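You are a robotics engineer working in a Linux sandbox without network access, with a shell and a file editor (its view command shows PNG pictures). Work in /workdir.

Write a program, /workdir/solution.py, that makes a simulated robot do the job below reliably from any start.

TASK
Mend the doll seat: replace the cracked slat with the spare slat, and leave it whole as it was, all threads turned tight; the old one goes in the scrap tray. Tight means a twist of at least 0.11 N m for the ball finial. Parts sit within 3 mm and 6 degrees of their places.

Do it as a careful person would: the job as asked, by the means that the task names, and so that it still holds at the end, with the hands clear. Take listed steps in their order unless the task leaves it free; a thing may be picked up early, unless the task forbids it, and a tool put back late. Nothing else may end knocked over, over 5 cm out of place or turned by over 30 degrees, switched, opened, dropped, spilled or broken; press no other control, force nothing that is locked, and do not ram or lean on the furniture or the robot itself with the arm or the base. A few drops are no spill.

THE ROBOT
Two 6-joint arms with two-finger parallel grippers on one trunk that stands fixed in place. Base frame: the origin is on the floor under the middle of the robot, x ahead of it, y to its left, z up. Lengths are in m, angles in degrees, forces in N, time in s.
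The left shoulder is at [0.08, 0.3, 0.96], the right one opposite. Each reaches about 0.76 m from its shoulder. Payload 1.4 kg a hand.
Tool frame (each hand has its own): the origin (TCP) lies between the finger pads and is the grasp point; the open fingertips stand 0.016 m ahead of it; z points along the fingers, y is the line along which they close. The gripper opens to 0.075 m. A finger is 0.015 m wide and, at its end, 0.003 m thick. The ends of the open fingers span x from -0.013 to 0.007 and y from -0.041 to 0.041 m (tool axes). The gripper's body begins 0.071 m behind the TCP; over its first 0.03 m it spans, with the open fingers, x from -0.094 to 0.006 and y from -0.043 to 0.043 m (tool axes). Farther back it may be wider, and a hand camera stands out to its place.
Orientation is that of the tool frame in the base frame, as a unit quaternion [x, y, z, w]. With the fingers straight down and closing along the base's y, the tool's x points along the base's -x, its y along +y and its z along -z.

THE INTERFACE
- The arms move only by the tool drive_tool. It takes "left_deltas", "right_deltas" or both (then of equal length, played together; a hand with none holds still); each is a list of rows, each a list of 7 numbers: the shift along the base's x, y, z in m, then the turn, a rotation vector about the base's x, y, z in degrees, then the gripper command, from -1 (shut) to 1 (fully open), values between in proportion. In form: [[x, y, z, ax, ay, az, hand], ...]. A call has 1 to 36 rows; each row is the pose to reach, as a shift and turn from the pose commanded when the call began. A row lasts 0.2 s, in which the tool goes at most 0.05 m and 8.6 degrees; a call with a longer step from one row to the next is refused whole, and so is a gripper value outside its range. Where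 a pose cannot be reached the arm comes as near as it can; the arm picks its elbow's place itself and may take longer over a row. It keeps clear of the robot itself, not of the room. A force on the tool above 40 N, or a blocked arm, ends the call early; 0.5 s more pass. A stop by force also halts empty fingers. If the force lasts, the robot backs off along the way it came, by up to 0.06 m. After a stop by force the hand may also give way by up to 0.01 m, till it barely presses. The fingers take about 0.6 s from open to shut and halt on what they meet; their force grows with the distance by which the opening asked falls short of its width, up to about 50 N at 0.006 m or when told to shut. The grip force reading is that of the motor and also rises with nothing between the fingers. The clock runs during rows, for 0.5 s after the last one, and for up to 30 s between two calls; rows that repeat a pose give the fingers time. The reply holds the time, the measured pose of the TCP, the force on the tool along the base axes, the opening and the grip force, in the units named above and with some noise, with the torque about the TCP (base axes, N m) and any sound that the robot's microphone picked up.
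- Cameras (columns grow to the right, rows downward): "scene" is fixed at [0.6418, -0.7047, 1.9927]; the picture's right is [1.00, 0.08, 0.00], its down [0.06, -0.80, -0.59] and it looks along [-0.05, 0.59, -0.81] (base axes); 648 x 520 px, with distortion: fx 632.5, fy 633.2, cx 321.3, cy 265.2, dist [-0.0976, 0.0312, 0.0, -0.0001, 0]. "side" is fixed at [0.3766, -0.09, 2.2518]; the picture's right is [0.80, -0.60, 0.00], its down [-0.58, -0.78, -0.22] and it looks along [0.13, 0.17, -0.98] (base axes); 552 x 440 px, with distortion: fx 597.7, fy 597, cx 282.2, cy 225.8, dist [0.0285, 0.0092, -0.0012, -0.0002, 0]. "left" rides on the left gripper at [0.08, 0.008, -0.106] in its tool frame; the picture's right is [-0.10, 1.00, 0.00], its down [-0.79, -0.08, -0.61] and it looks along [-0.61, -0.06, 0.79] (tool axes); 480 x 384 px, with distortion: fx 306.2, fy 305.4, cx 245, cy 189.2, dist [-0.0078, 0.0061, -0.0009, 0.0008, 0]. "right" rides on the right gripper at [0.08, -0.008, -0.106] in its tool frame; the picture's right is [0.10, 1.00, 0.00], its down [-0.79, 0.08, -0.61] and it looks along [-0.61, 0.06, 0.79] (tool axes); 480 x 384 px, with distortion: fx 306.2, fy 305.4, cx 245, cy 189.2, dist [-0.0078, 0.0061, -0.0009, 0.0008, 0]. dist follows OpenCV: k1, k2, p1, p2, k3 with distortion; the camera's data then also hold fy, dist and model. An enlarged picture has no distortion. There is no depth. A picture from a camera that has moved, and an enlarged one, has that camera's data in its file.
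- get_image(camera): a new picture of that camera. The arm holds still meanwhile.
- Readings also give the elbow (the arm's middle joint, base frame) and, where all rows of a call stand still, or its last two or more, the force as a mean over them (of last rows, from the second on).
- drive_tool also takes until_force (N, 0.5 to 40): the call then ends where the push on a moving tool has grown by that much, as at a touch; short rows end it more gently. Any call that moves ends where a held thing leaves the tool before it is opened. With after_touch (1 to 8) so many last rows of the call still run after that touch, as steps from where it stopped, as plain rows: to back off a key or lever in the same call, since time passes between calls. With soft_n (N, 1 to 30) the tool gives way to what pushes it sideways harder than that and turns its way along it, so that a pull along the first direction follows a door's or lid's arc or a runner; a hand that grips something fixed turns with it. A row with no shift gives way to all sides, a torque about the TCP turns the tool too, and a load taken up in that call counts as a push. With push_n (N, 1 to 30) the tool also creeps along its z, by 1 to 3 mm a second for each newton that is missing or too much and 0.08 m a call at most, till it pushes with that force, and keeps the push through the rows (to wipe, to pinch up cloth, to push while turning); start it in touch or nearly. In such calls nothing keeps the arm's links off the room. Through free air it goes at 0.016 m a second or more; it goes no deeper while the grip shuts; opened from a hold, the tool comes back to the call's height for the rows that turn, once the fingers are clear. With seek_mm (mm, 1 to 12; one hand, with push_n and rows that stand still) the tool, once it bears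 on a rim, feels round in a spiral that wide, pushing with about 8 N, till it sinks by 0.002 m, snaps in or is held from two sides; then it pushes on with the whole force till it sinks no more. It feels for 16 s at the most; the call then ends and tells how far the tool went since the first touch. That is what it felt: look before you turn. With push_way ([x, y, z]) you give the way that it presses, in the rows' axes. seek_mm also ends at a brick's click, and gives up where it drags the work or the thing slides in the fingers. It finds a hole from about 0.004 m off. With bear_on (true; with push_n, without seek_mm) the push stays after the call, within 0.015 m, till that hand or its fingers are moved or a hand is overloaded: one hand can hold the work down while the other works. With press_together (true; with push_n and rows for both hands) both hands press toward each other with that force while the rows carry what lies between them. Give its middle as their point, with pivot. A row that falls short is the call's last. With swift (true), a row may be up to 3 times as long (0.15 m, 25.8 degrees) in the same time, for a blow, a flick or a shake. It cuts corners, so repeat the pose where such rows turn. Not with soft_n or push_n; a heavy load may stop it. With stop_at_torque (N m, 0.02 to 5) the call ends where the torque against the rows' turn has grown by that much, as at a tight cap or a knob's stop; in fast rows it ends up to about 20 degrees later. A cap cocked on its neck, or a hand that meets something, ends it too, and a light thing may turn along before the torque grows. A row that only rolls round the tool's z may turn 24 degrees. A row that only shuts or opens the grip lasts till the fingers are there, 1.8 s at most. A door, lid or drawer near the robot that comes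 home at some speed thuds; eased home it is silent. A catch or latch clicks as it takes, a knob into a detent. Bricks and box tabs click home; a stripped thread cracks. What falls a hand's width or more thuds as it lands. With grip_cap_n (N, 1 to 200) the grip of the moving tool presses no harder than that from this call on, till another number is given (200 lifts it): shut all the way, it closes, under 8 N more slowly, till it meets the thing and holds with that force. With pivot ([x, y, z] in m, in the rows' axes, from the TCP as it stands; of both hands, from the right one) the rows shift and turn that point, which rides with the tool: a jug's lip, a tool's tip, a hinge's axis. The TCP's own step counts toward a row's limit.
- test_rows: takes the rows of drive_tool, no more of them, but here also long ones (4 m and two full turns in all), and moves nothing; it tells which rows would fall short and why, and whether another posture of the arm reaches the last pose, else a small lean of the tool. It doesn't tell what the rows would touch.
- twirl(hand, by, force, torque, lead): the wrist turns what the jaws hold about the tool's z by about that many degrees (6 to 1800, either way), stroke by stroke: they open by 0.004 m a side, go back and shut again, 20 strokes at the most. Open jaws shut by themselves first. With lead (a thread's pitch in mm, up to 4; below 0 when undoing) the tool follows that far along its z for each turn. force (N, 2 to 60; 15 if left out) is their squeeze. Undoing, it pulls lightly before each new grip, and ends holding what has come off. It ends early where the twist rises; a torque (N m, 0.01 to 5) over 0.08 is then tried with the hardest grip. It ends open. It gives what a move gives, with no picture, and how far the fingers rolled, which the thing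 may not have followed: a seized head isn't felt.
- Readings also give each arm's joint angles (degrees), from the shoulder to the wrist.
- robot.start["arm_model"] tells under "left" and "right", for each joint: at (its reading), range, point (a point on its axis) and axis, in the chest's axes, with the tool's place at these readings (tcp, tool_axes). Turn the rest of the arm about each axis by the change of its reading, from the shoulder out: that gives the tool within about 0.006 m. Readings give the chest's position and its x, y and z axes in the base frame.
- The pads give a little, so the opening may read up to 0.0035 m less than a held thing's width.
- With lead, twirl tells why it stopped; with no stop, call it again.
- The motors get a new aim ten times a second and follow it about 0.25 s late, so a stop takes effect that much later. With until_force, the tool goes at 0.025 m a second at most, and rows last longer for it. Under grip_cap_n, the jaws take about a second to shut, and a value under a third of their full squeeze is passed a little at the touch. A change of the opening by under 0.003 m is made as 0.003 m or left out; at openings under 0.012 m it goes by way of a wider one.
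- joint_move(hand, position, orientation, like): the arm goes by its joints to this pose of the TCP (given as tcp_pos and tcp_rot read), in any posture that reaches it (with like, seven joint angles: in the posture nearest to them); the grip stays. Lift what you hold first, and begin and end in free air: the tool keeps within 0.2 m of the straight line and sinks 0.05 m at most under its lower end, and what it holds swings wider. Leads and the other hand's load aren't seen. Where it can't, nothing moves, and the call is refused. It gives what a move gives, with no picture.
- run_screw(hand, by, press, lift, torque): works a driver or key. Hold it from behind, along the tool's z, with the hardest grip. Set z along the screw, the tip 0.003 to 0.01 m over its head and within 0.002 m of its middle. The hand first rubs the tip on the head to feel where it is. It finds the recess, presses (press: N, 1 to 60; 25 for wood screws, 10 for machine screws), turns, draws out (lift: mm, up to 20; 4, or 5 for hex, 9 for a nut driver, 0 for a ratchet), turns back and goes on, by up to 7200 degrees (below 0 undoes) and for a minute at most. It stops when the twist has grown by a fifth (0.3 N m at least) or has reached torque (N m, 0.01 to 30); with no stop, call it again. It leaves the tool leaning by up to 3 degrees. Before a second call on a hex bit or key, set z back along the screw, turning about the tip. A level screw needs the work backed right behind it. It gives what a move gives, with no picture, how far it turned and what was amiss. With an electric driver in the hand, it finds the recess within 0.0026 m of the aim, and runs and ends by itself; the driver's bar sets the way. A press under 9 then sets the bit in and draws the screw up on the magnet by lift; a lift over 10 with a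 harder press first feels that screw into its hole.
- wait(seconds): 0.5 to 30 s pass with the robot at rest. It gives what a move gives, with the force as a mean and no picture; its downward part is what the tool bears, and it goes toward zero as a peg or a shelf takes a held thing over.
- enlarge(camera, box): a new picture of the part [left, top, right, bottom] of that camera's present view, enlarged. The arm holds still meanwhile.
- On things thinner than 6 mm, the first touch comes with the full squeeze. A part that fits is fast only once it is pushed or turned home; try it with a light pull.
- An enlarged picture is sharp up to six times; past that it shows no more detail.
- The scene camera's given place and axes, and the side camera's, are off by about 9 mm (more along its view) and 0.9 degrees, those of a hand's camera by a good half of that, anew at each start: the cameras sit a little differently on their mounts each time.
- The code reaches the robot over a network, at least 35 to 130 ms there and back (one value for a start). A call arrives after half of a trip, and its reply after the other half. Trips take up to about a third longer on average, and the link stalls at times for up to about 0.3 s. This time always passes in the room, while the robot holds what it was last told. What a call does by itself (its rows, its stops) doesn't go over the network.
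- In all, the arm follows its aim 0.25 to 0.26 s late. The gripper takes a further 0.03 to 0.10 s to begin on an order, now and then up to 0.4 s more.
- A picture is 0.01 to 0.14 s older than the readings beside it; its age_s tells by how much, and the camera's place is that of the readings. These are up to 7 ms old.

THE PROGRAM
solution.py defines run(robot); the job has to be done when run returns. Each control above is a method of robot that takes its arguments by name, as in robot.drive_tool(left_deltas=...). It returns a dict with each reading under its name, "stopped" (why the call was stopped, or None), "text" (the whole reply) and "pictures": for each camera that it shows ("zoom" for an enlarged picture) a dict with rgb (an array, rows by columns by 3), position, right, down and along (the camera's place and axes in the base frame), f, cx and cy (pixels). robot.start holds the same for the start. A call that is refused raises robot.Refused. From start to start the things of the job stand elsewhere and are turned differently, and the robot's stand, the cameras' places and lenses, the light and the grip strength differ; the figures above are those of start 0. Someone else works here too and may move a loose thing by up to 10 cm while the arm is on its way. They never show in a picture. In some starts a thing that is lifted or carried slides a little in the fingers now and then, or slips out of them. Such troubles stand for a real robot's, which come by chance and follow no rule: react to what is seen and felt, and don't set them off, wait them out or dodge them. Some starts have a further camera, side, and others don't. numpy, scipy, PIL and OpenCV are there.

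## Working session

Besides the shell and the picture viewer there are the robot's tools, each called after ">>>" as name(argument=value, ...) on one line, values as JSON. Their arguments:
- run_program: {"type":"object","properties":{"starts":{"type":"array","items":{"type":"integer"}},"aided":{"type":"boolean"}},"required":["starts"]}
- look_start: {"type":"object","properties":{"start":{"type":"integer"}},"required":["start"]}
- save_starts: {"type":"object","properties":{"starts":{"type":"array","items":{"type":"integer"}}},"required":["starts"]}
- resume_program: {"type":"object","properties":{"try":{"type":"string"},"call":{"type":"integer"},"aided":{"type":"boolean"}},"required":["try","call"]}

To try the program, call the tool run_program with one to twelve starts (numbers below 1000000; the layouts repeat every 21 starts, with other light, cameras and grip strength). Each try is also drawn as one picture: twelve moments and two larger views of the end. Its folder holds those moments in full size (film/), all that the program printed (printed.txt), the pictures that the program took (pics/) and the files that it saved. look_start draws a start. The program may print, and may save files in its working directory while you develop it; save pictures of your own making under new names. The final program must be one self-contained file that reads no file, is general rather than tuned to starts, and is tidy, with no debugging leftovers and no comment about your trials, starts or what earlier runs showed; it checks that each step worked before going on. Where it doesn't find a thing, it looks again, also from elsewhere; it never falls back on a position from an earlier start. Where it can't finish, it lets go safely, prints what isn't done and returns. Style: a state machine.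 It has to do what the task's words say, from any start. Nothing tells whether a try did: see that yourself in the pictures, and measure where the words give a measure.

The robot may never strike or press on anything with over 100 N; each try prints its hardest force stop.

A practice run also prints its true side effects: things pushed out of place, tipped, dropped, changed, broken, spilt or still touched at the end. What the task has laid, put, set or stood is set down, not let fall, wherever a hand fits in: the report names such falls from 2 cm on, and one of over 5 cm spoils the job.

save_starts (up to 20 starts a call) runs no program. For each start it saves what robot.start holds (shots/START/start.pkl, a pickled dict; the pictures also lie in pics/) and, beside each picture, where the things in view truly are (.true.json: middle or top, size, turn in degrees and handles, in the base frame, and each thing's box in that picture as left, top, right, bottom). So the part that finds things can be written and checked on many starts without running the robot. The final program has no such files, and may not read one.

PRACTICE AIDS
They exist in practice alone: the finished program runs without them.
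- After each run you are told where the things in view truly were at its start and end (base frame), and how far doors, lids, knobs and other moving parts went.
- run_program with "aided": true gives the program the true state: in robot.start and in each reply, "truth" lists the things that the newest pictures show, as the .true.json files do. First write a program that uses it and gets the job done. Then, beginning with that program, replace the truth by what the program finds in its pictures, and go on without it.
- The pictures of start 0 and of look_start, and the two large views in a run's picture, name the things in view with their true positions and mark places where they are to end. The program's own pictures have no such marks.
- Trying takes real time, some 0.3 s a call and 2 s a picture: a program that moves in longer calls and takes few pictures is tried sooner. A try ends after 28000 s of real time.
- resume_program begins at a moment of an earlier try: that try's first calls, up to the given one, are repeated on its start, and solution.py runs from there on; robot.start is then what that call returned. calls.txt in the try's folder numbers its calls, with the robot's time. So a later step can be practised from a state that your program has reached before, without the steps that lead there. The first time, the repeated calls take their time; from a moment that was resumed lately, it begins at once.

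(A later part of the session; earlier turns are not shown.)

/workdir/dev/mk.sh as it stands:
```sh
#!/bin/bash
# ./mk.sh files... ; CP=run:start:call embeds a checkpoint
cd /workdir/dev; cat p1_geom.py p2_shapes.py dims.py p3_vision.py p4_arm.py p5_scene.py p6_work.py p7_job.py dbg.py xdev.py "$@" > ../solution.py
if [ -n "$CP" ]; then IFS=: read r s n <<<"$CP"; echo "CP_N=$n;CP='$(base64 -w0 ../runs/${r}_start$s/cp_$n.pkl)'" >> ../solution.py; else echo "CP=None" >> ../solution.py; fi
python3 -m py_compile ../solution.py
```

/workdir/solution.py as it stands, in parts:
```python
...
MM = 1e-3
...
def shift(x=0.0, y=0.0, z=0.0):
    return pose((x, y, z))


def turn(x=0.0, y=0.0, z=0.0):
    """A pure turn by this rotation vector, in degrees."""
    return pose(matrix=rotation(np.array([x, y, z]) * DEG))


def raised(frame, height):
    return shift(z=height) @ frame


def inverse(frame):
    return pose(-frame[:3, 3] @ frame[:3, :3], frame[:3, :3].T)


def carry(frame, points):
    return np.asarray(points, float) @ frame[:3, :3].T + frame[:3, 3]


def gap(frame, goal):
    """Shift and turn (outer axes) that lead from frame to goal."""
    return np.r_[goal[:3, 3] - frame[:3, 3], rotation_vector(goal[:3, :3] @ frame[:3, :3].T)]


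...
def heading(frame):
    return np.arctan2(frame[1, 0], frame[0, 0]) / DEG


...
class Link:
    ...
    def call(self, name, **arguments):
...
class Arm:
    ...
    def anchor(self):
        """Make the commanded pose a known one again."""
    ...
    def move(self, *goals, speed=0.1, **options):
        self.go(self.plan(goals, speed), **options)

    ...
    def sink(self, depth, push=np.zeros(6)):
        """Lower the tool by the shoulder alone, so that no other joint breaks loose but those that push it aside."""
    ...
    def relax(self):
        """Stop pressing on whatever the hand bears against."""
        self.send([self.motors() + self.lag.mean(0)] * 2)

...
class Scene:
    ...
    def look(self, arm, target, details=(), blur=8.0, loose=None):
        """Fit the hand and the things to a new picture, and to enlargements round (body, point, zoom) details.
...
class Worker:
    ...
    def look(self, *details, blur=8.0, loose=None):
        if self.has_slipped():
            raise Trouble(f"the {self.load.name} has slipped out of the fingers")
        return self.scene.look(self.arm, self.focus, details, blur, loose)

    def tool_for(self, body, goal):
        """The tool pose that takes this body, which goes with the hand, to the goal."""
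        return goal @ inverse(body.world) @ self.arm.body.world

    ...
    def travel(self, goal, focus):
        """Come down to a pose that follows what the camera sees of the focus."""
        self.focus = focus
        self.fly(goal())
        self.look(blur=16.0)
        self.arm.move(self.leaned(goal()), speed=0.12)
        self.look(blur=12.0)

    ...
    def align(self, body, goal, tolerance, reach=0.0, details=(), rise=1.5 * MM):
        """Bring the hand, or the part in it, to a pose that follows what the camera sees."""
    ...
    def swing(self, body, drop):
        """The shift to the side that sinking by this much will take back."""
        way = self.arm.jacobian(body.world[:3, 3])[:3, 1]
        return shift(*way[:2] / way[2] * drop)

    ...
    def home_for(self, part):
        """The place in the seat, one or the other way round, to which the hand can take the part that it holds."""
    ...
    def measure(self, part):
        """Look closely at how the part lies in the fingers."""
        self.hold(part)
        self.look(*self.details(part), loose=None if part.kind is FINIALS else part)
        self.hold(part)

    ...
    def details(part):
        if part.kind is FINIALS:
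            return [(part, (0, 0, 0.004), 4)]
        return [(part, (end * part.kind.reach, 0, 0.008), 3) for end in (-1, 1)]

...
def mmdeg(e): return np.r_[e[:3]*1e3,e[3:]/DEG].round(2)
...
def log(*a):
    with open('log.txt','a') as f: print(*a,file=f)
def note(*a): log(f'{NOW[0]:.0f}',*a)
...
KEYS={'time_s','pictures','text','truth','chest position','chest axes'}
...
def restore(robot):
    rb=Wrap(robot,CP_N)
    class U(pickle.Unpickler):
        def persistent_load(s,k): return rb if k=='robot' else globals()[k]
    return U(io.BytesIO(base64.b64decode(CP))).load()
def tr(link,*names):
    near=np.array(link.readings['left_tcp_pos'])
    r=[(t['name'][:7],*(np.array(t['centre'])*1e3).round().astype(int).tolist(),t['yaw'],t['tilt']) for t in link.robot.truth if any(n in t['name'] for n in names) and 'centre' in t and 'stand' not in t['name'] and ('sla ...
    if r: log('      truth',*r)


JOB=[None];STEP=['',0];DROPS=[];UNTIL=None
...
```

```bash
cd /workdir/dev; cat p3_vision.py; cat p1_geom.py | sed -n 1,94p; cat dbg.py xdev.py
```

```text
# ---------------------------------------------------------------- pictures and pose fitting

class Body:
    """A frame, with or without a shape, whose pose in its parent is known up to sigma."""

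    def __init__(self, local, shape=(), parent=None, sigma=None):
        self.shape = shape
        self.place(local, parent, sigma)

    def place(self, local, parent=None, sigma=None):
        self.local, self.expected, self.parent, self.sigma = local, local, parent, sigma

    @property
    def world(self):
        return self.local if self.parent is None else self.parent.world @ self.local

    def lineage(self):
        return [self] + (self.parent.lineage() if self.parent else [])


def clearance(movers, obstacles, least=0.04):
    """The narrowest gap between two sets of bodies, if it is under least."""
    for mover in movers:
        for obstacle in obstacles:
            there = inverse(obstacle.world) @ mover.world
            back = inverse(there)
            for one in mover.shape:
                centre = carry(there, one.centre)
                for other in obstacle.shape:
                    if other.distance(centre) < one.radius + least:
                        least = min(least, other.distance(carry(there, one.rim)).min(),
                                    one.distance(carry(back, other.rim)).min())
    return least


def ramp(values, low, high):
    return np.clip((values - low) / (high - low), 0, 1)


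def chroma(rgb):
    logs = np.log(rgb + 8)
    return np.stack([logs[..., 1] - logs[..., 0], logs[..., 1] - logs[..., 2]], -1)


class View:
    """One picture without its distortion, its material maps and the camera that took it."""

    def __init__(self, picture, camera, neutral=None, screens=()):
        self.camera, self.screens = camera, list(screens)
        self.focal = np.array([picture["f"], picture.get("fy", picture["f"])])
        self.middle = np.array([picture["cx"], picture["cy"]]) - 0.5
        self.rgb = np.asarray(picture["rgb"], np.float32)
        self.size = np.array(self.rgb.shape[1::-1])
        if "dist" in picture:
            matrix = np.diag([*self.focal, 1.0])
            matrix[:2, 2] = self.middle
            maps = cv2.initUndistortRectifyMap(matrix, np.array(picture["dist"], float), None, matrix,
                                               tuple(self.size), cv2.CV_32FC1)
            self.rgb = cv2.remap(self.rgb, *maps, cv2.INTER_CUBIC, borderMode=cv2.BORDER_REPLICATE).clip(0, 255)
        smooth = cv2.GaussianBlur(self.rgb, (0, 0), 0.9)
        colour = chroma(smooth)
        self.neutral = self.table_colour(smooth, colour) if neutral is None else neutral
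        cool, yellow = np.moveaxis(colour - self.neutral, -1, 0)
        green, lit = cool + 0.55 * yellow, ramp(smooth[..., 1], 10, 20)
        self.maps = {GREEN: ramp(green, 0.10, 0.15) * ramp(yellow, 0.04, 0.11) * ramp(smooth[..., 0], 245, 230) * lit,
                     RED: ramp(green, -0.2, -0.32) * lit}
        plain = 1 - np.maximum(self.maps[GREEN], self.maps[RED])
        self.maps[WOOD] = plain * ramp(yellow, 0.07, 0.13) * ramp(green, -0.13, -0.07) * lit
        self.maps[IVORY] = plain * np.maximum(ramp(yellow, 0.33, 0.26), ramp(green, 0.05, 0.02)) * lit
        self.maps[STEEL], self.maps[HOLE] = plain, np.ones_like(plain)

    @staticmethod
    def table_colour(rgb, colour):
        """The commonest chroma among the fairly bright, greyish pixels."""
        grey = (rgb.max(2) < 245) & (rgb[..., 1] > 0.6 * np.percentile(rgb[..., 1], 70))
        grey &= (np.abs(colour[..., 0] + 0.07) < 0.13) & (np.abs(colour[..., 1] - 0.08) < 0.16)
        if grey.sum() < 100:
            return np.array([-0.07, 0.08])
        samples = colour[grey][::5]
        mode = np.median(samples, 0)
        for _ in range(5):
            weights = np.exp(-((samples - mode) ** 2).sum(1) / (2 * 0.025 ** 2)) + 1e-9
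            mode = weights @ samples / weights.sum()
        return mode

    def project(self, points):
        local = carry(inverse(self.camera.world), points)
        return local[..., :2] / np.maximum(local[..., 2:], 1e-3) * self.focal + self.middle

    def rays(self, pixels):
        local = np.c_[(np.atleast_2d(pixels) - self.middle) / self.focal, np.ones(len(np.atleast_2d(pixels)))]
        return local / np.linalg.norm(local, axis=1, keepdims=True) @ self.camera.world[:3, :3].T

    def contains(self, pixels, border=0):
        return ((pixels >= border) & (pixels <= self.size - 1 - border)).all(-1)

    def shows(self, point):
        return bool(self.contains(self.project(point)))

    def box(self, point, zoom):
        """The part of the picture round this point that is to be enlarged."""
        half = self.size / 2 / zoom
        middle = np.clip(self.project(point), half, self.size - half)
        return [*(middle - half), *(middle + half)]

    def cast(self, bodies, pixels):
        """Distance, material and normal of what these pixels should show."""
        rays = self.rays(pixels)
        reach, material, normal = np.full(len(rays), np.inf), np.zeros(len(rays), int), np.zeros((len(rays), 3))
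        for body in list(bodies) + self.screens:
            frame = body.world
            origin, local = carry(inverse(frame), self.camera.world[:3, 3]), rays @ frame[:3, :3]
            for solid in body.shape:
                distance, face = solid.hit(origin, local)
                nearer = distance < reach
                reach[nearer], material[nearer] = distance[nearer], solid.material
                normal[nearer] = face[nearer] @ frame[:3, :3].T
        return reach, material, normal


def read_image(image, pixels):
    return cv2.remap(image, pixels.astype(np.float32), None, cv2.INTER_LINEAR, borderMode=cv2.BORDER_REPLICATE)


class Outline:
    """Points on those edges of one body that a view should show, and where it does show them."""

    SPACING = 5.0
    STEP = 0.5

    def __init__(self, view, body, bodies, creases):
        self.view, self.body = view, body
        frame, eye = body.world, view.camera.world[:3, 3]
        edges = np.concatenate([solid.edges for solid in body.shape])
        sight = carry(inverse(frame), eye) - edges[:, 0]
        facing = np.einsum("ij,ikj->ik", sight, edges[:, 2:]) > 0
        sharp = np.einsum("ij,ij->i", edges[:, 2], edges[:, 3]) < 0.6
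        depth = carry(inverse(view.camera.world) @ frame, edges[:, :2])[..., 2]
        edges = edges[((facing.sum(1) == 1) | (facing.all(1) & sharp)) & (depth.min(1) > 0.02)]
        ends = view.project(carry(frame, edges[:, :2]))
        lengths = np.linalg.norm(ends[:, 1] - ends[:, 0], axis=1) + 1e-9
        walked = np.cumsum(lengths)
        marks = np.arange(self.SPACING / 2, lengths.sum(), self.SPACING)
        index = np.searchsorted(walked, marks)
        part = 1 - (walked[index] - marks) / lengths[index]
        points = edges[index, 0] + part[:, None] * (edges[index, 1] - edges[index, 0])
        pixels = view.project(carry(frame, points))
        keep = view.contains(pixels, 4)
        index, points, pixels = index[keep], points[keep], pixels[keep]
        self.count = 0
        if not len(points):
            return
        along = (ends[index, 1] - ends[index, 0]) / lengths[index, None]
        across = along[:, ::-1] * [-1, 1]
        sides = np.concatenate([pixels + k * across for k in (-0.2, 0.2, -2.0, 2.0, -4.0, 4.0)])
        reach, material, normal = view.cast(bodies, sides)
        reach, material, normal = reach.reshape(6, -1), material.reshape(6, -1), normal.reshape(6, -1, 3)
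        distance = np.linalg.norm(carry(frame, points) - eye, axis=1)
        keep = (np.abs(reach[:2].min(0) - distance) < 1.5 * MM + 2 * distance / view.focal[0])
        keep &= (material != HAND).all(0) & (material[2] == material[0]) & (material[3] == material[1])
        border = material[0] != material[1]
        bend = np.einsum("ij,ij->i", normal[2], normal[3]) < 0.8
        even = np.einsum("kij,kij->ki", normal[:2], normal[2:4]).min(0) > 0.9
        keep &= border | (creases & bend & even)
        self.points, self.pixels, self.across = points[keep], pixels[keep], across[keep]
        self.materials, self.border, self.count = material[:2, keep], border[keep], int(keep.sum())

    def search(self, reach):
        """Score every place within reach pixels across each edge point."""
        view, pad = self.view, int(2 / self.STEP)
        places = np.arange(-np.ceil(reach) - 2, np.ceil(reach) + 2 + self.STEP / 2, self.STEP)
        line = self.pixels[:, None] + places[:, None] * self.across[:, None]
        along = (self.across[:, ::-1] * [-1, 1])[:, None]

        def profile(image):
            return sum(read_image(image, line + k * along) for k in (-1.6, 0, 1.6)) / 3

        rgb = profile(view.rgb)
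        change = (rgb[:, pad + 1:1 - pad] - rgb[:, pad - 1:-1 - pad]) + 0.5 * (
            rgb[:, pad + 2:2 - pad] - rgb[:, pad - 2:-2 - pad])
        level = (rgb[:, :-2 * pad] + rgb[:, 2 * pad:]).mean(2) / 2 + 15
        grey = change.mean(2, keepdims=True)
        contrast = np.sqrt(grey[..., 0] ** 2 + 2 * ((change - grey) ** 2).mean(2))
        left, right = contrast[:, :-2], contrast[:, 2:]
        centre = contrast[:, 1:-1]
        peak = (centre >= left) & (centre > right)
        nudge = np.where(peak, (left - right) / (2 * np.minimum(left + right - 2 * centre, -1e-6)), 0)
        self.places = places[pad + 1:-pad - 1] + nudge * self.STEP
        strength = centre / level[:, 1:-1]
        fit = np.ones_like(strength)
        maps = {material: profile(view.maps[material]) for material in set(self.materials.ravel()) - {UNKNOWN}}
        for side, part in enumerate((slice(1, -2 * pad - 1), slice(2 * pad + 1, -1))):
            mine, other = self.materials[side], self.materials[1 - side]
            for material, shown in maps.items():
                fit[mine == material] *= 0.04 + 0.96 * shown[mine == material][:, part]
                if material in (GREEN, WOOD, RED):
                    rows = (mine == UNKNOWN) & (other == material)
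                    fit[rows] *= 1 - 0.96 * shown[rows][:, part]
        self.scores = peak * fit * strength ** 2 / (strength ** 2 + 0.1 ** 2) * view.contains(line[:, pad + 1:-pad - 1], 1)

    def pull(self, blur):
        """How far each point is from the edge it most likely belongs to, and how sure that is."""
        now = ((self.view.project(carry(self.body.world, self.points)) - self.pixels) * self.across).sum(1)
        misses = self.places - now[:, None]
        weights = self.scores * np.exp(-0.5 * (misses / blur) ** 2)
        total = weights.sum(1)
        return (weights * misses).sum(1) / (total + 1e-9), total / (total + 0.15)

    def slopes(self, free):
        """Change of each point's place across its edge with each free pose."""
        camera = self.view.camera.world
        world = carry(self.body.world, self.points)
        local = carry(inverse(camera), world)
        scaled = self.across * self.view.focal / local[:, 2:]
        push = np.c_[scaled, -(scaled * local[:, :2]).sum(1) / local[:, 2]] @ camera[:3, :3].T
        result = np.zeros((self.count, 6 * len(free)))
        for sign, chain in ((1, self.body.lineage()), (-1, self.view.camera.lineage())):
            for body in chain:
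                if body in free:
                    frame, at = body.world, 6 * free.index(body)
                    result[:, at:at + 3] += sign * push @ frame[:3, :3]
                    result[:, at + 3:at + 6] += sign * np.cross(world - frame[:3, 3], push) @ frame[:3, :3]
        return result


class Fit:
    """Moves every body and camera that has a sigma until the modelled edges lie on the pictured ones."""

    def __init__(self, views, bodies, blur=8.0):
        self.views, self.bodies = views, bodies
        chains = [b for start in list(bodies) + [v.camera for v in views] for b in start.lineage()]
        self.free = [b for b in dict.fromkeys(chains) if b.sigma is not None]
        while blur > 1.0:
            self.round(blur)
            blur *= 0.55
        self.round(0.8)

    def round(self, blur):
        outlines = [Outline(view, body, self.bodies, blur < 1.7) for view in self.views for body in self.bodies]
        self.outlines = [outline for outline in outlines if outline.count]
        for outline in self.outlines:
            outline.search(2.5 * blur + 1)
        for share in (1.0, 0.85, 0.7, 0.7):
            self.step(blur * share)

    def step(self, blur):
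        trust = np.concatenate([body.sigma ** -2.0 for body in self.free])
        drift = np.concatenate([gap(np.eye(4), inverse(body.expected) @ body.local) for body in self.free])
        matrix, vector = np.diag(trust), -trust * drift
        for outline in self.outlines:
            miss, sure = outline.pull(blur)
            slopes = outline.slopes(self.free)
            weights = sure * np.where(outline.border, 1.0, 0.5) / (0.5 + blur) ** 2
            matrix += slopes.T @ (slopes * weights[:, None])
            vector += slopes.T @ (weights * miss)
        self.covariance = np.linalg.inv(matrix)
        for body, change in zip(self.free, (self.covariance @ vector).reshape(-1, 6)):
            body.local = body.local @ moved(np.eye(4), change)

    def support(self, *bodies):
        """How many of these bodies' expected border points lie on an edge, and how many are expected."""
        found = [outline.pull(1.0)[1][outline.border] > 0.5 for outline in self.outlines if outline.body in bodies]
        found = np.concatenate(found) if found else np.zeros(0)
        return int(found.sum()), len(found)

    def score(self, bodies=None):
        """Edge points found, less those missed; creases count half."""
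        return sum(((outline.pull(1.0)[1] - 0.4) * np.where(outline.border, 1.0, 0.5)).sum()
                   for outline in self.outlines if bodies is None or outline.body in bodies)


CELL = 0.008
AREA = np.stack(np.meshgrid(np.arange(-0.05, 1.05, CELL), np.arange(-0.6, 0.95, CELL), indexing="ij"), -1)


def marks(root, bodies):
    """Points spread through the coloured solids of a group, in its root's frame, by material and height."""
    found = {}
    for body in bodies:
        for solid in body.shape:
            if solid.material in (GREEN, WOOD, RED):
                ranges = zip(solid.points.min(0), solid.points.max(0))
                axes = [np.linspace(a, b, 2 * int((b - a) / 0.018 + 1) + 1)[1::2] for a, b in ranges]
                points = np.stack(np.meshgrid(*axes), -1).reshape(-1, 3)
                frame = pose(root.world[:3, 3] * [0, 0, 1], root.world[:3, :3]) @ inverse(root.world) @ body.world
                for point in carry(frame, points[solid.distance(points) < 2 * MM]):
                    found.setdefault((solid.material, round(point[2] / 0.015) * 0.015), []).append(point[:2])
    return found


def guesses(view, root, bodies, others, count):
    """The likeliest poses of a group that keeps its height and its way up, judged by its colours alone."""
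    pixels = np.stack(np.meshgrid(*[np.arange(0, size, 4) for size in view.size]), -1)
    known = view.cast(others, pixels.reshape(-1, 2))[1].reshape(pixels.shape[:2])
    coloured = np.maximum(view.maps[GREEN], view.maps[WOOD])
    pad, (rows, columns) = 24, AREA.shape[:2]
    turns = np.arange(0, 360, 10)
    scores = np.zeros((len(turns), rows, columns), np.float32)
    for (material, height), points in marks(root, bodies).items():
        hidden = cv2.dilate(np.isin(known, (material, HAND)).astype(np.float32), np.ones((3, 3)))
        hidden = cv2.resize(hidden, tuple(view.size))
        image = (1.6 * view.maps[material] + 0.4 * coloured * (material != RED) - 1) * (1 - hidden)
        at = view.project(np.dstack([AREA, np.full((rows, columns), height)]))
        layer = np.pad(read_image(cv2.blur(image, (5, 5)), at) * view.contains(at), pad)
        for score, angle in zip(scores, turns):
            for i, j in np.round(np.array(points) @ turn(z=angle)[:2, :2].T / CELL).astype(int) + pad:
                score += layer[i:i + rows, j:j + columns]
    found = []
    for _ in range(count):
        k, i, j = np.unravel_index(scores.argmax(), scores.shape)
        frame = shift(*AREA[i, j], root.world[2, 3]) @ turn(z=turns[k]) @ pose(matrix=root.world[:3, :3])
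        found.append((float(scores[k, i, j]), frame))
        scores[np.arange(k - 2, k + 3) % len(turns), max(i - 4, 0):i + 5, max(j - 4, 0):j + 5] = -np.inf
    return found


def ball_guesses(view, others, radius, height, count):
    """The likeliest places of a pale ball with its middle at this height, judged by its round outline."""
    pixels = np.stack(np.meshgrid(*[np.arange(6, size - 6, 2) for size in view.size]), -1)
    rays, eye = view.rays(pixels.reshape(-1, 2)).reshape(*pixels.shape[:2], 3), view.camera.world[:3, 3]
    middles = eye + rays * (height - eye[2]) / np.minimum(rays[..., 2:], -0.3)
    across = np.cross(rays, view.camera.world[:3, 1])
    across /= np.linalg.norm(across, axis=2, keepdims=True)
    image, steps, pale = np.log(cv2.GaussianBlur(view.rgb, (0, 0), 0.8) + 10), [], []
    for angle in np.arange(16) * np.pi / 8:
        out = radius * (np.cos(angle) * across + np.sin(angle) * np.cross(rays, across))
        inner, outer = view.project(middles + 0.8 * out), view.project(middles + 1.2 * out)
        steps.append(np.linalg.norm(read_image(image, inner) - read_image(image, outer), axis=2))
        pale.append(read_image(view.maps[IVORY], inner))
    known = view.cast(others, pixels[::2, ::2].reshape(-1, 2))[1].reshape(pixels[::2, ::2].shape[:2])
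    hidden = cv2.dilate(np.isin(known, (IVORY, HAND)).astype(np.float32), np.ones((3, 3)))
    scores = np.percentile(steps, 25, axis=0) * np.mean(pale, axis=0) * (1 - cv2.resize(hidden, pixels.shape[1::-1]))
    found = []
    for _ in range(count):
        row, column = np.unravel_index(scores.argmax(), scores.shape)
        found.append((float(scores[row, column]), middles[row, column]))
        scores[np.linalg.norm(middles - middles[row, column], axis=2) < 2 * radius] = -1
    return found


def blemish(view, slat):
    """How strongly a line across the slat's face stands out."""
    side = np.sign(carry(inverse(slat.world), view.camera.world[:3, 3])[1])
    x, z = np.meshgrid(np.arange(-0.05, 0.05, 0.0005), np.arange(0.011, 0.023, 0.0005))
    points = carry(slat.world, np.dstack([x, np.full_like(x, side * 0.004), z]))
    face = np.log(read_image(cv2.GaussianBlur(view.rgb, (0, 0), 1.2), view.project(points)) + 10)
    unevenness = np.linalg.norm(face - median_filter(face, (1, 25, 1)), axis=2)
    return float(np.median(unevenness.max(1)))
from collections import Counter, namedtuple
from dataclasses import dataclass
from functools import partial
from itertools import islice, product

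import cv2
import numpy as np
from scipy.ndimage import median_filter
from scipy.optimize import least_squares
from scipy.spatial import ConvexHull
from scipy.spatial.transform import Rotation

MM = 1e-3
DEG = np.pi / 180
TABLE = 0.72


# ---------------------------------------------------------------- poses (4 x 4 matrices)

def rotation(vector):
    angle = np.linalg.norm(vector)
    if angle < 1e-12:
        return np.eye(3)
    x, y, z = np.asarray(vector) / angle
    k = np.array([[0, -z, y], [z, 0, -x], [-y, x, 0]])
    return np.eye(3) + np.sin(angle) * k + (1 - np.cos(angle)) * k @ k


def rotation_vector(matrix):
    return Rotation.from_matrix(matrix).as_rotvec()


def pose(position=(0, 0, 0), matrix=None):
    result = np.eye(4)
    result[:3, 3] = position
    if matrix is not None:
        result[:3, :3] = matrix
    return result


def shift(x=0.0, y=0.0, z=0.0):
    return pose((x, y, z))


def turn(x=0.0, y=0.0, z=0.0):
    """A pure turn by this rotation vector, in degrees."""
    return pose(matrix=rotation(np.array([x, y, z]) * DEG))


def raised(frame, height):
    return shift(z=height) @ frame


def inverse(frame):
    return pose(-frame[:3, 3] @ frame[:3, :3], frame[:3, :3].T)


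def carry(frame, points):
    return np.asarray(points, float) @ frame[:3, :3].T + frame[:3, 3]


def gap(frame, goal):
    """Shift and turn (outer axes) that lead from frame to goal."""
    return np.r_[goal[:3, 3] - frame[:3, 3], rotation_vector(goal[:3, :3] @ frame[:3, :3].T)]


def moved(frame, step):
    return pose(frame[:3, 3] + step[:3], rotation(step[3:]) @ frame[:3, :3])


def heading(frame):
    return np.arctan2(frame[1, 0], frame[0, 0]) / DEG


def tilt(frame):
    return np.arccos(np.clip(frame[2, 2], -1, 1)) / DEG


def wrap(degrees, period=360):
    return (degrees + period / 2) % period - period / 2


def on_table(x, y, yaw=0.0):
    return shift(x, y, TABLE) @ turn(z=yaw)


def fingers_down(yaw=0.0, pitch=0.0):
    """Tool axes: fingers down, camera looking along yaw, fingers swung that way by pitch."""
    return turn(z=yaw) @ turn(y=180 - pitch)


def spread(x, y, z, about_x, about_y, about_z):
    """Standard deviations of a pose, from mm and degrees."""
    return np.array([x * MM, y * MM, z * MM, about_x * DEG, about_y * DEG, about_z * DEG])
def draw(fit,view,scale=2,maps=False):
    im=view.rgb
    if maps: im=np.dstack([view.maps[RED]+view.maps[WOOD],view.maps[GREEN]+view.maps[WOOD]*.6,view.maps[IVORY]*.6])*255
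    im=cv2.resize(im.clip(0,255).astype(np.uint8)[...,::-1],None,fx=scale,fy=scale,interpolation=cv2.INTER_CUBIC)
    for o in (fit.outlines if fit else []):
        if o.view is not view: continue
        P=(view.project(carry(o.body.world,o.points))+.5)*scale-.5;m,s=o.pull(1.0)
        for p,k,b in zip(P,s,o.border):
            cv2.circle(im,tuple((p*8).round().astype(int)),8,((0,255,0) if b else (255,255,0)) if k>.5 else (0,0,255),-1,cv2.LINE_AA,3)
    if view.screens:
        g=np.stack(np.meshgrid(np.arange(0,view.size[0],3),np.arange(0,view.size[1],3)),-1)
        m=(view.cast([],g.reshape(-1,2))[1]==HAND).reshape(g.shape[:2]).astype(np.uint8)
        for c in cv2.findContours(m,cv2.RETR_LIST,cv2.CHAIN_APPROX_NONE)[0]: cv2.polylines(im,[(c*3*scale).astype(np.int32)],True,(255,0,255),1)
    return im
import pickle,io,base64,time,traceback
np.set_printoptions(precision=2,suppress=True,linewidth=200)
def mmdeg(e): return np.r_[e[:3]*1e3,e[3:]/DEG].round(2)
NOW=[0];SHOT=[0];DRAW=[True];PROF={}
def log(*a):
    with open('log.txt','a') as f: print(*a,file=f)
def note(*a): log(f'{NOW[0]:.0f}',*a)
def show(fit,scene,arm):
    SHOT[0]+=1;n=arm.link.robot.n
    if DRAW[0]:
        ims=[cv2.resize(draw(fit,v,1),(480,384)) for v in fit.views];cv2.imwrite(f'f{n:04d}.jpg',np.hstack(ims))
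    names=[('seat',scene.seat),('stand',scene.stand),('tray',scene.tray)]+[(p.name.replace(' ','')[:6],p) for p in scene.parts]
    S=[(k,*fit.support(b)) for k,b in names]
    log(f'      look#{n}',(arm.error/DEG).round(1),'seat',(scene.seat.world[:2,3]*1e3).round(),round(heading(scene.seat.world)),' '.join(f'{k}:{a}/{b}' for k,a,b in S if b))
def rep(tag,a): log(tag,NOW[0],a.side,(a.tool[:3,3]*1e3).round(1),'F',a.reading('force'),'M',a.reading('moment'),'op',a.opening,a.reading('grasp_force'))
def keep(name,arm,box=None):
    p=arm.link.picture(arm.side,box)
    pickle.dump(dict(pic=dict(p),tool=arm.tool,mount=arm.mount,opening=arm.opening,neutral=arm.neutral,read={k:v for k,v in arm.link.readings.items() if k not in('pictures','text')}),open(name+'.pkl','wb'))
    cv2.imwrite(name+'.png',p['rgb'][...,::-1])
def szoom(link,name,P,half=54,cam='scene'):
    p=link.robot.get_image(camera=cam)['pictures'][cam]
    L=carry(inverse(camera_pose(p)),P);u,v=L[:2]/L[2]*p['f']+[p['cx'],p['cy']];h,w=p['rgb'].shape[:2];hv=half*h/w
    u=np.clip(u,half,w-half);v=np.clip(v,hv,h-hv);z=link.picture(cam,[u-half,v-hv,u+half,v+hv]);cv2.imwrite(name+'.png',z['rgb'][...,::-1])
def _names(): return {id(v):k for k,v in globals().items() if isinstance(v,type) and v.__module__==Body.__module__ or k in('FRAME','STAND','TRAY','SLATS','RAILS','FINIALS')}
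class Wrap:
    def __init__(s,r,n=0): s.r=r;s.n=n;s.start=r.start;s.Refused=r.Refused;s.truth=[];s.seen=[]
    def __getattr__(s,k):
        def f(**a):
            s.n+=1;t=time.time();drop=k=='drive_tool' and inject(a);r=getattr(s.r,k)(**a)
            if drop: r=dict(r,stopped='the held thing left the tool (injected)')
            e=PROF.setdefault(k,[0,0]);e[0]+=1;e[1]=round(e[1]+time.time()-t,1)
            NOW[0]=r.get('time_s',NOW[0])
            if k=='get_image': s.truth=r.get('truth',[]);s.seen+=[t for t in s.truth if 'centre' in t]
            for key in r:
                if key not in KEYS and r[key] is not None and not key.startswith(('left_','right_')) and not any(w in key for w in('joints allow','taken','every row','times;')): log('   REPLY',s.n,key,str(r[key])[:200])
            return r
        return f
KEYS={'time_s','pictures','text','truth','chest position','chest axes'}
def checkpoint(job,tag=''):
    N=_names();rb=job.link.robot
    class P(pickle.Pickler):
        def persistent_id(s,o): return 'robot' if o is rb else N.get(id(o))
    job.link.readings={k:v for k,v in job.link.readings.items() if k!='pictures'}
    with open(f'cp_{rb.n}.pkl','wb') as f: P(f).dump(job)
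    log(f'## cp {rb.n} {tag} t={job.link.readings["time_s"]}')
def restore(robot):
    rb=Wrap(robot,CP_N)
    class U(pickle.Unpickler):
        def persistent_load(s,k): return rb if k=='robot' else globals()[k]
    return U(io.BytesIO(base64.b64decode(CP))).load()
def tr(link,*names):
    near=np.array(link.readings['left_tcp_pos'])
    r=[(t['name'][:7],*(np.array(t['centre'])*1e3).round().astype(int).tolist(),t['yaw'],t['tilt']) for t in link.robot.truth if any(n in t['name'] for n in names) and 'centre' in t and 'stand' not in t['name'] and ('slat' not in names or np.linalg.norm(t['centre']-near)<.06 or 'frame' in t['name'])]
    if r: log('      truth',*r)


JOB=[None];STEP=['',0];DROPS=[];UNTIL=None
def inject(a):
    j=JOB[0]
    if not j or not DROPS: return False
    for w in (j.left,j.right):
        rows=a.get(w.arm.side+'_deltas')
        if rows and w.load and len(rows)>=4 and np.linalg.norm(rows[-1][:3])>.01 and rows[0][6]<-.99:
            STEP[1]+=1
            for d in DROPS:
                if d[0] in STEP[0] and d[1]==STEP[1]:
                    DROPS.remove(d);k=min(max(1,int(len(rows)*d[2])),28);op=2*(w.arm.opening+.012)/.075-1
                    a[w.arm.side+'_deltas']=rows[:k]+[rows[k-1][:6]+[op]]*4+[rows[k-1][:6]+[-1.0]]*3
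                    log('DROP',d,w.load.name,(w.arm.tool[:3,3]*1e3).round(),(np.array(rows[k-1][:3])*1e3).round());return True
    return False
def dumpshots(job,shots):
    rb=job.link.robot;T={}
    for t in rb.seen: T[(t['name'],*np.round(np.array(t['centre'])*200))]=t
    checkpoint(job,'shots')
    pickle.dump(([(s.arm.side,s.angles,s.opening,dict(s.picture)) for s in shots],list(T.values())),open(f'shots_{rb.n}.pkl','wb'))
    if job.seat_place is not None: log('      truth',*[(t['name'][:7],*(np.array(t['centre'])*1e3).round().astype(int).tolist(),t['yaw'],t['tilt']) for t in T.values() if t['centre'][2]<.8 and t['tilt']>5])
def stop_here(job,step):
    tag=step[0].__name__+' '+' '.join(getattr(a,'name','') for a in step[1:])
    if UNTIL and UNTIL in tag: return True
    JOB[0]=job;STEP[:]=tag,0;job.link.robot.seen=[];checkpoint(job,tag)
def drive(robot,until=None,job=None):
    global UNTIL
    UNTIL=until or UNTIL
    j=job or (restore(robot) if CP else Job(Wrap(robot)))
    try: j.run()
    except Exception as e:
        log('EXC',traceback.format_exc()[-1500:]);print('EXC',repr(e)[:200])
        return None
    checkpoint(j,'end');log(PROF);return j
```

```bash
cd /workdir; for s in 0 2 14 17 5; do echo "== $s"; grep '## cp' runs/038_start$s/log.txt | grep -i 'fit' ; done; cat dev/e27.py; cat dev/ed.py; grep -n "sunk" -A1 runs/038_start14/log.txt | tail -30
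```

```text
== 0
## cp 761 fit spare slat t=1242.9
## cp 849 fit middle slat t=1338.1
## cp 931 fit top slat t=1424.1
## cp 1196 fit top rail t=1670.6
## cp 1265 fit left finial t=1747.9
## cp 1654 fit left finial t=2068.5
## cp 2060 fit right finial t=2589.8
== 2
## cp 684 fit spare slat t=1132.2
## cp 767 fit middle slat t=1215.8
## cp 851 fit top slat t=1296.7
## cp 919 fit top slat t=1357.2
## cp 1094 fit top rail t=1509.1
## cp 1261 fit left finial t=1653.8
## cp 1650 fit left finial t=1977.7
## cp 2076 fit right finial t=2530.9
== 14
## cp 659 fit spare slat t=1016.4
## cp 752 fit middle slat t=1105.2
## cp 881 fit top slat t=1220.9
## cp 973 fit top rail t=1307.6
## cp 1097 fit left finial t=1415.5
## cp 1335 fit right finial t=1795.0
## cp 1644 fit right finial t=2092.6
## cp 1705 fit right finial t=2196.0
## cp 1768 fit right finial t=2302.7
== 17
## cp 596 fit spare slat t=984.7
## cp 780 fit middle slat t=1145.5
## cp 855 fit top slat t=1220.0
## cp 922 fit top rail t=1289.1
## cp 1091 fit left finial t=1427.7
## cp 1422 fit right finial t=1884.6
## cp 1775 fit right finial t=2179.2
## cp 2164 fit right finial t=2502.3
== 5
## cp 569 fit spare slat t=962.8
## cp 649 fit middle slat t=1045.5
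## cp 728 fit top slat t=1123.8
## cp 801 fit top rail t=1199.0
## cp 900 fit left finial t=1293.1
## cp 1507 fit right finial t=1996.8
def run(robot):
    j=restore(robot);w=j.left;a=w.arm;sc=j.scene;r=sc.rail;JOB[0]=j
    old=Arm.send
    def send(s,aims,**o):
        x=old(s,aims,**o)
        if w.load: log('   send',NOW[0],len(aims),'op',s.opening,s.reading('grasp_force'),x)
        return x
    Arm.send=send
    om=Worker.measure
    def measure(s,p):
        b=p.local;om(s,p);log('   in hand',mmdeg(gap(np.eye(4),inverse(b)@p.local)));tr(j.link,'rail')
    Worker.measure=measure
    Worker.clasp=lambda s,p,g,f: log("clasp",s.arm.close(f),s.arm.reading("grasp_force"))
    RAILS.grips=top_grips(*GR);RAILS.width=WD;RAILS.squeeze=SQ
    try:
        j.remove(r);tr(j.link,'rail')
        for _ in range(WATCH): j.link.call('wait',seconds=2);w.measure(r)
        j.park(r)
    except Trouble as e: log('TROUBLE',e);print(e)
def sub(f,a,b,n=1):
    s=open(f).read(); assert s.count(a)==n,(f,a,s.count(a)); open(f,'w').write(s.replace(a,b))
def between(f,a,b,new):
    s=open(f).read(); assert s.count(a)==1,(f,a,s.count(a)); i=s.index(a); k=s.index(b,i+1) if b else len(s); open(f,'w').write(s[:i]+new+s[k:])
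430:1067 sunk (0, 0) [ 2.12 -0.61 -8.54 -1.21  2.85  0.09] [ -5.45 -11.63]
431-      truth ('doll se', 418, 95, 815, -78.0, 0) ('spare s', 476, 107, 897, 102.0, 4)
--
481:1150 sunk (0, 0) [ 1.75 -0.91 -5.43 -1.51  2.56  0.24] [-2.66 -8.2 ]
482-      truth ('doll se', 418, 97, 815, -77.0, 0) ('back sl', 475, 108, 899, -77.0, 4)
--
499:1188 sunk (0, 0) [ 2.02 -0.67 -6.37 -1.83  1.97  0.23] [-4.24 -8.51]
500-      truth ('doll se', 418, 96, 815, -77.0, 0) ('back sl', 476, 108, 898, -77.0, 3)
--
543:1266 sunk (0, 0) [ 1.15 -0.56 -9.58 -1.14  4.31 -0.79] [ -4.93 -14.22]
544-      truth ('doll se', 418, 97, 815, -77.0, 0) ('back sl', 476, 111, 899, -77.0, 4)
--
595:1366 sunk (0, 0) [ 0.25 -0.92 -5.65 -0.6   0.51  0.05] [-5.01 -6.29]
596-      truth ('doll se', 418, 97, 815, -76.0, 0) ('top rai', 475, 111, 920, -76.0, 1)
--
643:1446 sunk (0, 0) [ 0.43 -0.   -1.84  0.1   0.33 -0.14] [-1.84 -1.84]
644-      truth ('doll se', 418, 97, 815, -76.0, 0) ('ball fi', 425, 350, 744, -144.0, 0) ('ball fi', 491, 40, 923, -59.0, 5)
--
767:1825 sunk (0, 0) [-0.68 -0.36  1.78  0.63 -0.32  0.48] [1.78 1.78]
768-      truth ('doll se', 425, 93, 815, -71.0, 0) ('ball fi', 459, 181, 924, -25.0, 1) ('ball fi', 504, 44, 916, -56.0, 0)
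--
784:1856 sunk (0.7, 0) [-1.    0.16 -0.71  0.11 -0.18 -0.32] [-0.71 -0.71]
785-      truth ('doll se', 427, 96, 815, -72.0, 0) ('ball fi', 461, 182, 922, -30.0, 0) ('ball fi', 505, 45, 916, -57.0, 0)
--
845:1960 sunk (-0.7, 0) [-0.53  0.19 -1.06 -0.1  -0.17 -3.62] [-1.06 -1.06]
846-      truth ('doll se', 420, 150, 820, -61.0, 3) ('ball fi', 436, 236, 931, -31.0, 3) ('ball fi', 506, 111, 919, -45.0, 3)
```

```bash
cd /workdir/dev; cat > e31.py <<'EOF'
def run(robot):
    j=restore(robot);w=j.left;arm=w.arm;scene=j.scene;part=w.load;JOB[0]=j;kind=part.kind
    home=w.home_for(part)
    away = turn(z=heading(part.grip) + 180)
    def over(height, cocked=np.eye(4)):
        frame = raised(home, kind.entry + height - home[2, 3])
        return scene.seat.world @ frame @ away @ cocked @ inverse(away)
    def ends(): return carry(inverse(over(0)) @ part.world, [(0,0,0)])[:, 2]
    def poised(x, y): return w.swing(part, ends().min()) @ over(0.003, shift(x * MM, y * MM))
    w.travel(lambda: w.tool_for(part, over(0.014)), scene.seat);w.measure(part)
    for off,sk,pn in TRIALS:
        try:
            w.align(part, lambda: over(0.007), 1.5 * MM, 0, rise=3 * MM)
            arm.move(w.tool_for(part, over(0.004)), speed=0.02)
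            w.measure(part)
            w.align(part, partial(poised, *off), 0.3 * MM, 0, w.details(part))
            arm.sink(ends().max()+2*MM);arm.relax()
            w.measure(part)
            note('before',off,sk,pn,mmdeg(gap(np.eye(4), inverse(over(0) @ away) @ part.world @ away)));tr(j.link,'nial','frame')
            t0=arm.tool
            r=j.link.call('drive_tool',left_deltas=[[0,0,0,0,0,0,-1.0]]*3,push_n=pn,seek_mm=sk,push_way=[0,0,-1])
            log('TEXT',r['text'][-600:]);log({k:v for k,v in r.items() if k not in KEYS and not k.startswith(('left','right'))})
            note('moved',mmdeg(gap(t0,arm.tool)))
            arm.anchor()
            w.measure(part)
            note('after',mmdeg(gap(np.eye(4), inverse(over(0) @ away) @ part.world @ away)));tr(j.link,'nial','frame')
            arm.move(raised(arm.tool, 0.008), speed=0.02)
            w.look(blur=12.0);tr(j.link,'nial','frame')
            arm.move(w.tool_for(part, over(0.007)), speed=0.02)
            w.measure(part)
        except Trouble as e: log('TROUBLE',e);print(e);break
EOF
CP=038:5:900 ./mk.sh e31.py; echo 'TRIALS=[((1.5,0),4,5),((0,1.5),4,5),((-2,0),6,5),((1,-1),8,5),((2,0),3,3),((-1.5,1),12,5)]' >> ../solution.py
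```

```text
(no output)
```

>>> resume_program(try="038_start5", call=900, aided=true)

```text
start 5: the program ran to its end; ended at 1593 s after 244 calls; force stops 0; side effects: dc finial1 is still touched; picture: runs/043_start5/film.png
truly, at the start (base frame, m): doll seat frame middle [0.385, 0.087, 0.815], turned -16.0 degrees; spare slat middle [0.209, 0.315, 0.746], turned -54.0 degrees; back slat middle [0.401, 0.144, 0.835], turned -16.0 degrees; back slat middle [0.401, 0.144, 0.869], turned -16.0 degrees; top rail middle [0.401, 0.144, 0.903], turned -16.0 degrees; ball finial middle [0.332, 0.164, 0.916], turned -16.0 degrees; ball finial middle [0.471, 0.124, 0.916], turned -16.0 degrees; cracked slat middle [0.401, 0.144, 0.801], turned -16.0 degrees; scrap top [0.601, -0.091, 0.724], turned -34.0 degrees; slat stand middle [0.233, 0.332, 0.73], turned -54.0 degrees; scrap tray middle [0.601, -0.091, 0.737], turned -34.0 degrees
truly, at the end (base frame, m): doll seat frame middle [0.392, 0.093, 0.815], turned -13.0 degrees; spare slat middle [0.405, 0.15, 0.801], turned 167.0 degrees; back slat middle [0.405, 0.15, 0.835], turned -14.0 degrees; back slat middle [0.405, 0.15, 0.869], turned -14.0 degrees; top rail middle [0.405, 0.15, 0.903], turned -14.0 degrees; ball finial middle [0.366, 0.31, 0.744], turned 96.0 degrees; ball finial middle [0.474, 0.134, 0.93], turned 88.0 degrees; cracked slat middle [0.61, -0.093, 0.741], turned -70.0 degrees; scrap top [0.601, -0.091, 0.724], turned -34.0 degrees; scrap tray middle [0.601, -0.091, 0.737], turned -34.0 degrees; slat stand middle [0.234, 0.333, 0.73], turned -54.0 degrees; doll seat leaflet middle [0.85, 0.027, 0.853], turned -57.0 degrees
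```

```bash
cd /workdir; grep -v "look#\|align" runs/043_start5/log.txt | cut -c1-700
```

```text
1328 before (1.5, 0) 4 5 [ 1.52 -0.67  0.42  0.35  0.07  0.99]
      truth ('doll se', 389, 90, 815, -15.0, 0) ('ball fi', 366, 310, 744, 96.0, 0) ('ball fi', 474, 131, 925, 96.0, 1)
   REPLY 938 stopped stopped in row 3 (left hand): it sank and bears again, or is held from two sides; the commanded pose is now the measured one
   REPLY 938 the left tool went since the first touch [0.0, -0.0005, -0.0057]
   REPLY 938 stopped in row 3 (left hand) it sank and bears again, or is held from two sides; the commanded pose is now the measured one
TEXT 32]
right_force: [0.0, -0.6, 0.2]
right_mean force: [0.01, 0.01, 0.03]
right_moment: [0.0, 0.01, 0.0]
right_opening: 0.0294
right_grasp_force: 0.1
right_joint angles: [-0.5, 13.8, 0.0, 84.3, 78.1, 89.7, -2.9]
right_elbow: [0.143, -0.3008, 1.216]
left joints allow a turn about the tool's z of: [210.0, -30.0]
the left tool went since the first touch: [0.0, -0.0005, -0.0057]
chest position: [0.0001, -0.0, 0.96]
chest axes: [[1.0, 0.0, 0.0], [0.0, 1.0, 0.0], [0.0, 0.0, 1.0]]
stopped in row 3 (left hand): it sank and bears again, or is held from two sides; the commanded pose is now the measured one
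{'stopped': 'stopped in row 3 (left hand): it sank and bears again, or is held from two sides; the commanded pose is now the measured one', 'the left tool went since the first touch': [0.0, -0.0005, -0.0057], 'stopped in row 3 (left hand)': 'it sank and bears again, or is held from two sides; the commanded pose is now the measured one'}
1344 moved [ 0.16 -1.47 -6.06 -0.39 -2.47 -0.16]
1345 after [-2.57  0.12 -0.32 -0.47 -0.59 -0.38]
      truth ('doll se', 390, 90, 815, -14.0, 0) ('ball fi', 366, 310, 744, 96.0, 0) ('ball fi', 475, 130, 922, 81.0, 0)
      truth ('doll se', 391, 91, 815, -14.0, 0) ('ball fi', 366, 310, 744, 96.0, 0) ('ball fi', 475, 130, 927, 81.0, 0)
1368 before (0, 1.5) 4 5 [ 0.16  1.24  2.38  0.   -0.33  0.12]
      truth ('doll se', 391, 91, 815, -14.0, 0) ('ball fi', 366, 310, 744, 96.0, 0) ('ball fi', 475, 132, 925, 81.0, 0)
   REPLY 970 the left tool went since the first touch [-0.0025, -0.0002, -0.0046]
TEXT t_elbow: [0.2139, 0.2399, 1.1799]
right_tcp_pos: [0.3658, -0.3041, 0.9986]
right_tcp_rot: [-0.02, 0.999, 0.001, 0.033]
right_force: [0.4, -0.5, -0.4]
right_mean force: [-0.21, 0.05, -0.01]
right_moment: [0.01, -0.01, 0.03]
right_opening: 0.0294
right_grasp_force: 0.0
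right_joint angles: [-0.6, 13.8, 0.0, 84.3, 78.1, 89.7, -2.9]
right_elbow: [0.143, -0.3008, 1.216]
left joints allow a turn about the tool's z of: [210.0, -30.0]
the left tool went since the first touch: [-0.0025, -0.0002, -0.0046]
chest position: [0.0001, -0.0, 0.96]
chest axes: [[1.0, 0.0, 0.0], [0.0, 1.0, 0.0], [0.0, 0.0, 1.0]]
{'stopped': None, 'the left tool went since the first touch': [-0.0025, -0.0002, -0.0046]}
1387 moved [-2.69 -2.69 -5.85 -2.03 -4.55  0.45]
1387 after [-3.07  0.58  0.46 -0.57 -0.65  0.66]
      truth ('doll se', 389, 91, 815, -14.0, 0) ('ball fi', 366, 310, 744, 96.0, 0) ('ball fi', 473, 131, 922, 88.0, 0)
      truth ('doll se', 388, 92, 815, -14.0, 0) ('ball fi', 366, 310, 744, 96.0, 0) ('ball fi', 474, 131, 930, 89.0, 1)
1414 before (-2, 0) 6 5 [-1.84 -0.15  1.49 -0.59  0.13  0.25]
      truth ('doll se', 388, 92, 815, -14.0, 0) ('ball fi', 366, 310, 744, 96.0, 0) ('ball fi', 472, 132, 924, 89.0, 0)
   REPLY 1006 the left tool went since the first touch [0.0028, 0.0002, -0.0037]
TEXT 049, 0.2461, 1.187]
right_tcp_pos: [0.3659, -0.3041, 0.9986]
right_tcp_rot: [-0.02, 0.999, 0.001, 0.033]
right_force: [0.0, 0.0, -0.3]
right_mean force: [-0.09, 0.02, -0.07]
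right_moment: [0.03, 0.04, 0.04]
right_opening: 0.0294
right_grasp_force: 0.1
right_joint angles: [-0.6, 13.8, 0.0, 84.3, 78.1, 89.7, -2.9]
right_elbow: [0.143, -0.3008, 1.216]
left joints allow a turn about the tool's z of: [210.0, -30.0]
the left tool went since the first touch: [0.0028, 0.0002, -0.0037]
chest position: [-0.0001, -0.0001, 0.96]
chest axes: [[1.0, 0.0, 0.0002], [0.0, 1.0, 0.0001], [-0.0002, -0.0001, 1.0]]
{'stopped': None, 'the left tool went since the first touch': [0.0028, 0.0002, -0.0037]}
1432 moved [ 3.41  0.99 -5.26 -2.08 -3.7  -0.2 ]
1433 after [-2.74  0.52  0.25 -0.79 -0.35  0.19]
      truth ('doll se', 390, 91, 816, -13.0, 1) ('ball fi', 366, 310, 744, 96.0, 0) ('ball fi', 475, 132, 922, 89.0, 1)
      truth ('doll se', 389, 91, 815, -13.0, 0) ('ball fi', 366, 310, 744, 96.0, 0) ('ball fi', 476, 131, 929, 89.0, 1)
1472 before (1, -1) 8 5 [ 0.72 -1.38  1.94 -0.5  -0.4  -0.08]
      truth ('doll se', 389, 91, 815, -13.0, 0) ('ball fi', 366, 310, 744, 96.0, 0) ('ball fi', 474, 134, 925, 90.0, 1)
   REPLY 1057 the left tool went since the first touch [-0.0011, 0.0008, 0.0004]
TEXT ow: [0.1839, 0.254, 1.1989]
right_tcp_pos: [0.3659, -0.3041, 0.9986]
right_tcp_rot: [-0.02, 0.999, 0.001, 0.033]
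right_force: [0.5, -1.0, 0.1]
right_mean force: [-0.07, 0.06, -0.09]
right_moment: [0.05, -0.03, -0.02]
right_opening: 0.0294
right_grasp_force: 0.0
right_joint angles: [-0.6, 13.8, 0.0, 84.3, 78.1, 89.7, -2.9]
right_elbow: [0.143, -0.3008, 1.216]
left joints allow a turn about the tool's z of: [210.0, -30.0]
the left tool went since the first touch: [-0.0011, 0.0008, 0.0004]
chest position: [-0.0001, -0.0, 0.96]
chest axes: [[1.0, 0.0, 0.0002], [0.0, 1.0, 0.0], [-0.0002, 0.0, 1.0]]
{'stopped': None, 'the left tool went since the first touch': [-0.0011, 0.0008, 0.0004]}
1490 moved [-0.51 -1.14 -1.49 -2.88 -6.02  0.05]
1491 after [ 0.9  -3.07  2.31 -7.63  0.01  0.51]
      truth ('doll se', 390, 91, 815, -13.0, 0) ('ball fi', 366, 310, 744, 96.0, 0) ('ball fi', 475, 134, 925, 90.0, 7)
      truth ('doll se', 390, 91, 815, -13.0, 0) ('ball fi', 366, 310, 744, 96.0, 0) ('ball fi', 476, 134, 935, 90.0, 7)
1516 before (2, 0) 3 3 [ 2.04 -0.3   1.32  0.26 -0.28  0.98]
      truth ('doll se', 390, 91, 815, -13.0, 0) ('ball fi', 366, 310, 744, 96.0, 0) ('ball fi', 474, 135, 925, 90.0, 1)
   REPLY 1092 the left tool went since the first touch [0.0001, -0.0002, 0.0001]
TEXT : [0.2001, 0.248, 1.1901]
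right_tcp_pos: [0.3659, -0.3041, 0.9986]
right_tcp_rot: [-0.02, 0.999, 0.001, 0.033]
right_force: [-0.3, -1.2, -0.3]
right_mean force: [-0.04, -0.05, -0.03]
right_moment: [-0.01, 0.01, -0.02]
right_opening: 0.0294
right_grasp_force: 0.1
right_joint angles: [-0.6, 13.8, 0.0, 84.3, 78.1, 89.7, -2.9]
right_elbow: [0.143, -0.3008, 1.216]
left joints allow a turn about the tool's z of: [210.0, -30.0]
the left tool went since the first touch: [0.0001, -0.0002, 0.0001]
chest position: [0.0001, -0.0, 0.96]
chest axes: [[1.0, 0.0, 0.0001], [0.0, 1.0, 0.0], [-0.0001, 0.0, 1.0]]
{'stopped': None, 'the left tool went since the first touch': [0.0001, -0.0002, 0.0001]}
1534 moved [-0.72 -1.41 -0.66 -1.52 -3.55  0.73]
1535 after [ 1.75 -1.67  1.55 -3.88 -0.03  2.23]
      truth ('doll se', 390, 91, 815, -13.0, 0) ('ball fi', 366, 310, 744, 96.0, 0) ('ball fi', 475, 135, 925, 90.0, 4)
      truth ('doll se', 390, 91, 815, -13.0, 0) ('ball fi', 366, 310, 744, 96.0, 0) ('ball fi', 475, 135, 933, 90.0, 3)
1569 before (-1.5, 1) 12 5 [-1.46  0.74  1.13 -0.15  0.62  0.26]
      truth ('doll se', 390, 91, 815, -13.0, 0) ('ball fi', 366, 310, 744, 96.0, 0) ('ball fi', 472, 133, 924, 88.0, 0)
   REPLY 1136 the left tool went since the first touch [0.005, -0.0014, -0.0013]
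TEXT _elbow: [0.2009, 0.2479, 1.19]
right_tcp_pos: [0.3659, -0.3042, 0.9986]
right_tcp_rot: [-0.02, 0.999, 0.001, 0.033]
right_force: [-0.5, 0.0, -0.2]
right_mean force: [0.0, 0.02, 0.0]
right_moment: [0.01, -0.02, -0.01]
right_opening: 0.0294
right_grasp_force: 0.1
right_joint angles: [-0.6, 13.8, 0.0, 84.3, 78.1, 89.7, -2.9]
right_elbow: [0.143, -0.3008, 1.216]
left joints allow a turn about the tool's z of: [210.0, -30.0]
the left tool went since the first touch: [0.005, -0.0014, -0.0013]
chest position: [-0.0001, -0.0, 0.96]
chest axes: [[1.0, 0.0, 0.0003], [0.0, 1.0, 0.0], [-0.0003, 0.0, 1.0]]
{'stopped': None, 'the left tool went since the first touch': [0.005, -0.0014, -0.0013]}
1588 moved [ 4.94 -3.91 -5.58 -2.37 -4.22 -0.11]
1588 after [-0.58 -0.01 -1.84 -0.55  0.71  0.64]
      truth ('doll se', 392, 91, 816, -13.0, 1) ('ball fi', 366, 310, 744, 96.0, 0) ('ball fi', 478, 132, 922, 88.0, 1)
      truth ('doll se', 392, 93, 815, -13.0, 0) ('ball fi', 366, 310, 744, 96.0, 0) ('ball fi', 479, 131, 933, 89.0, 2)
```

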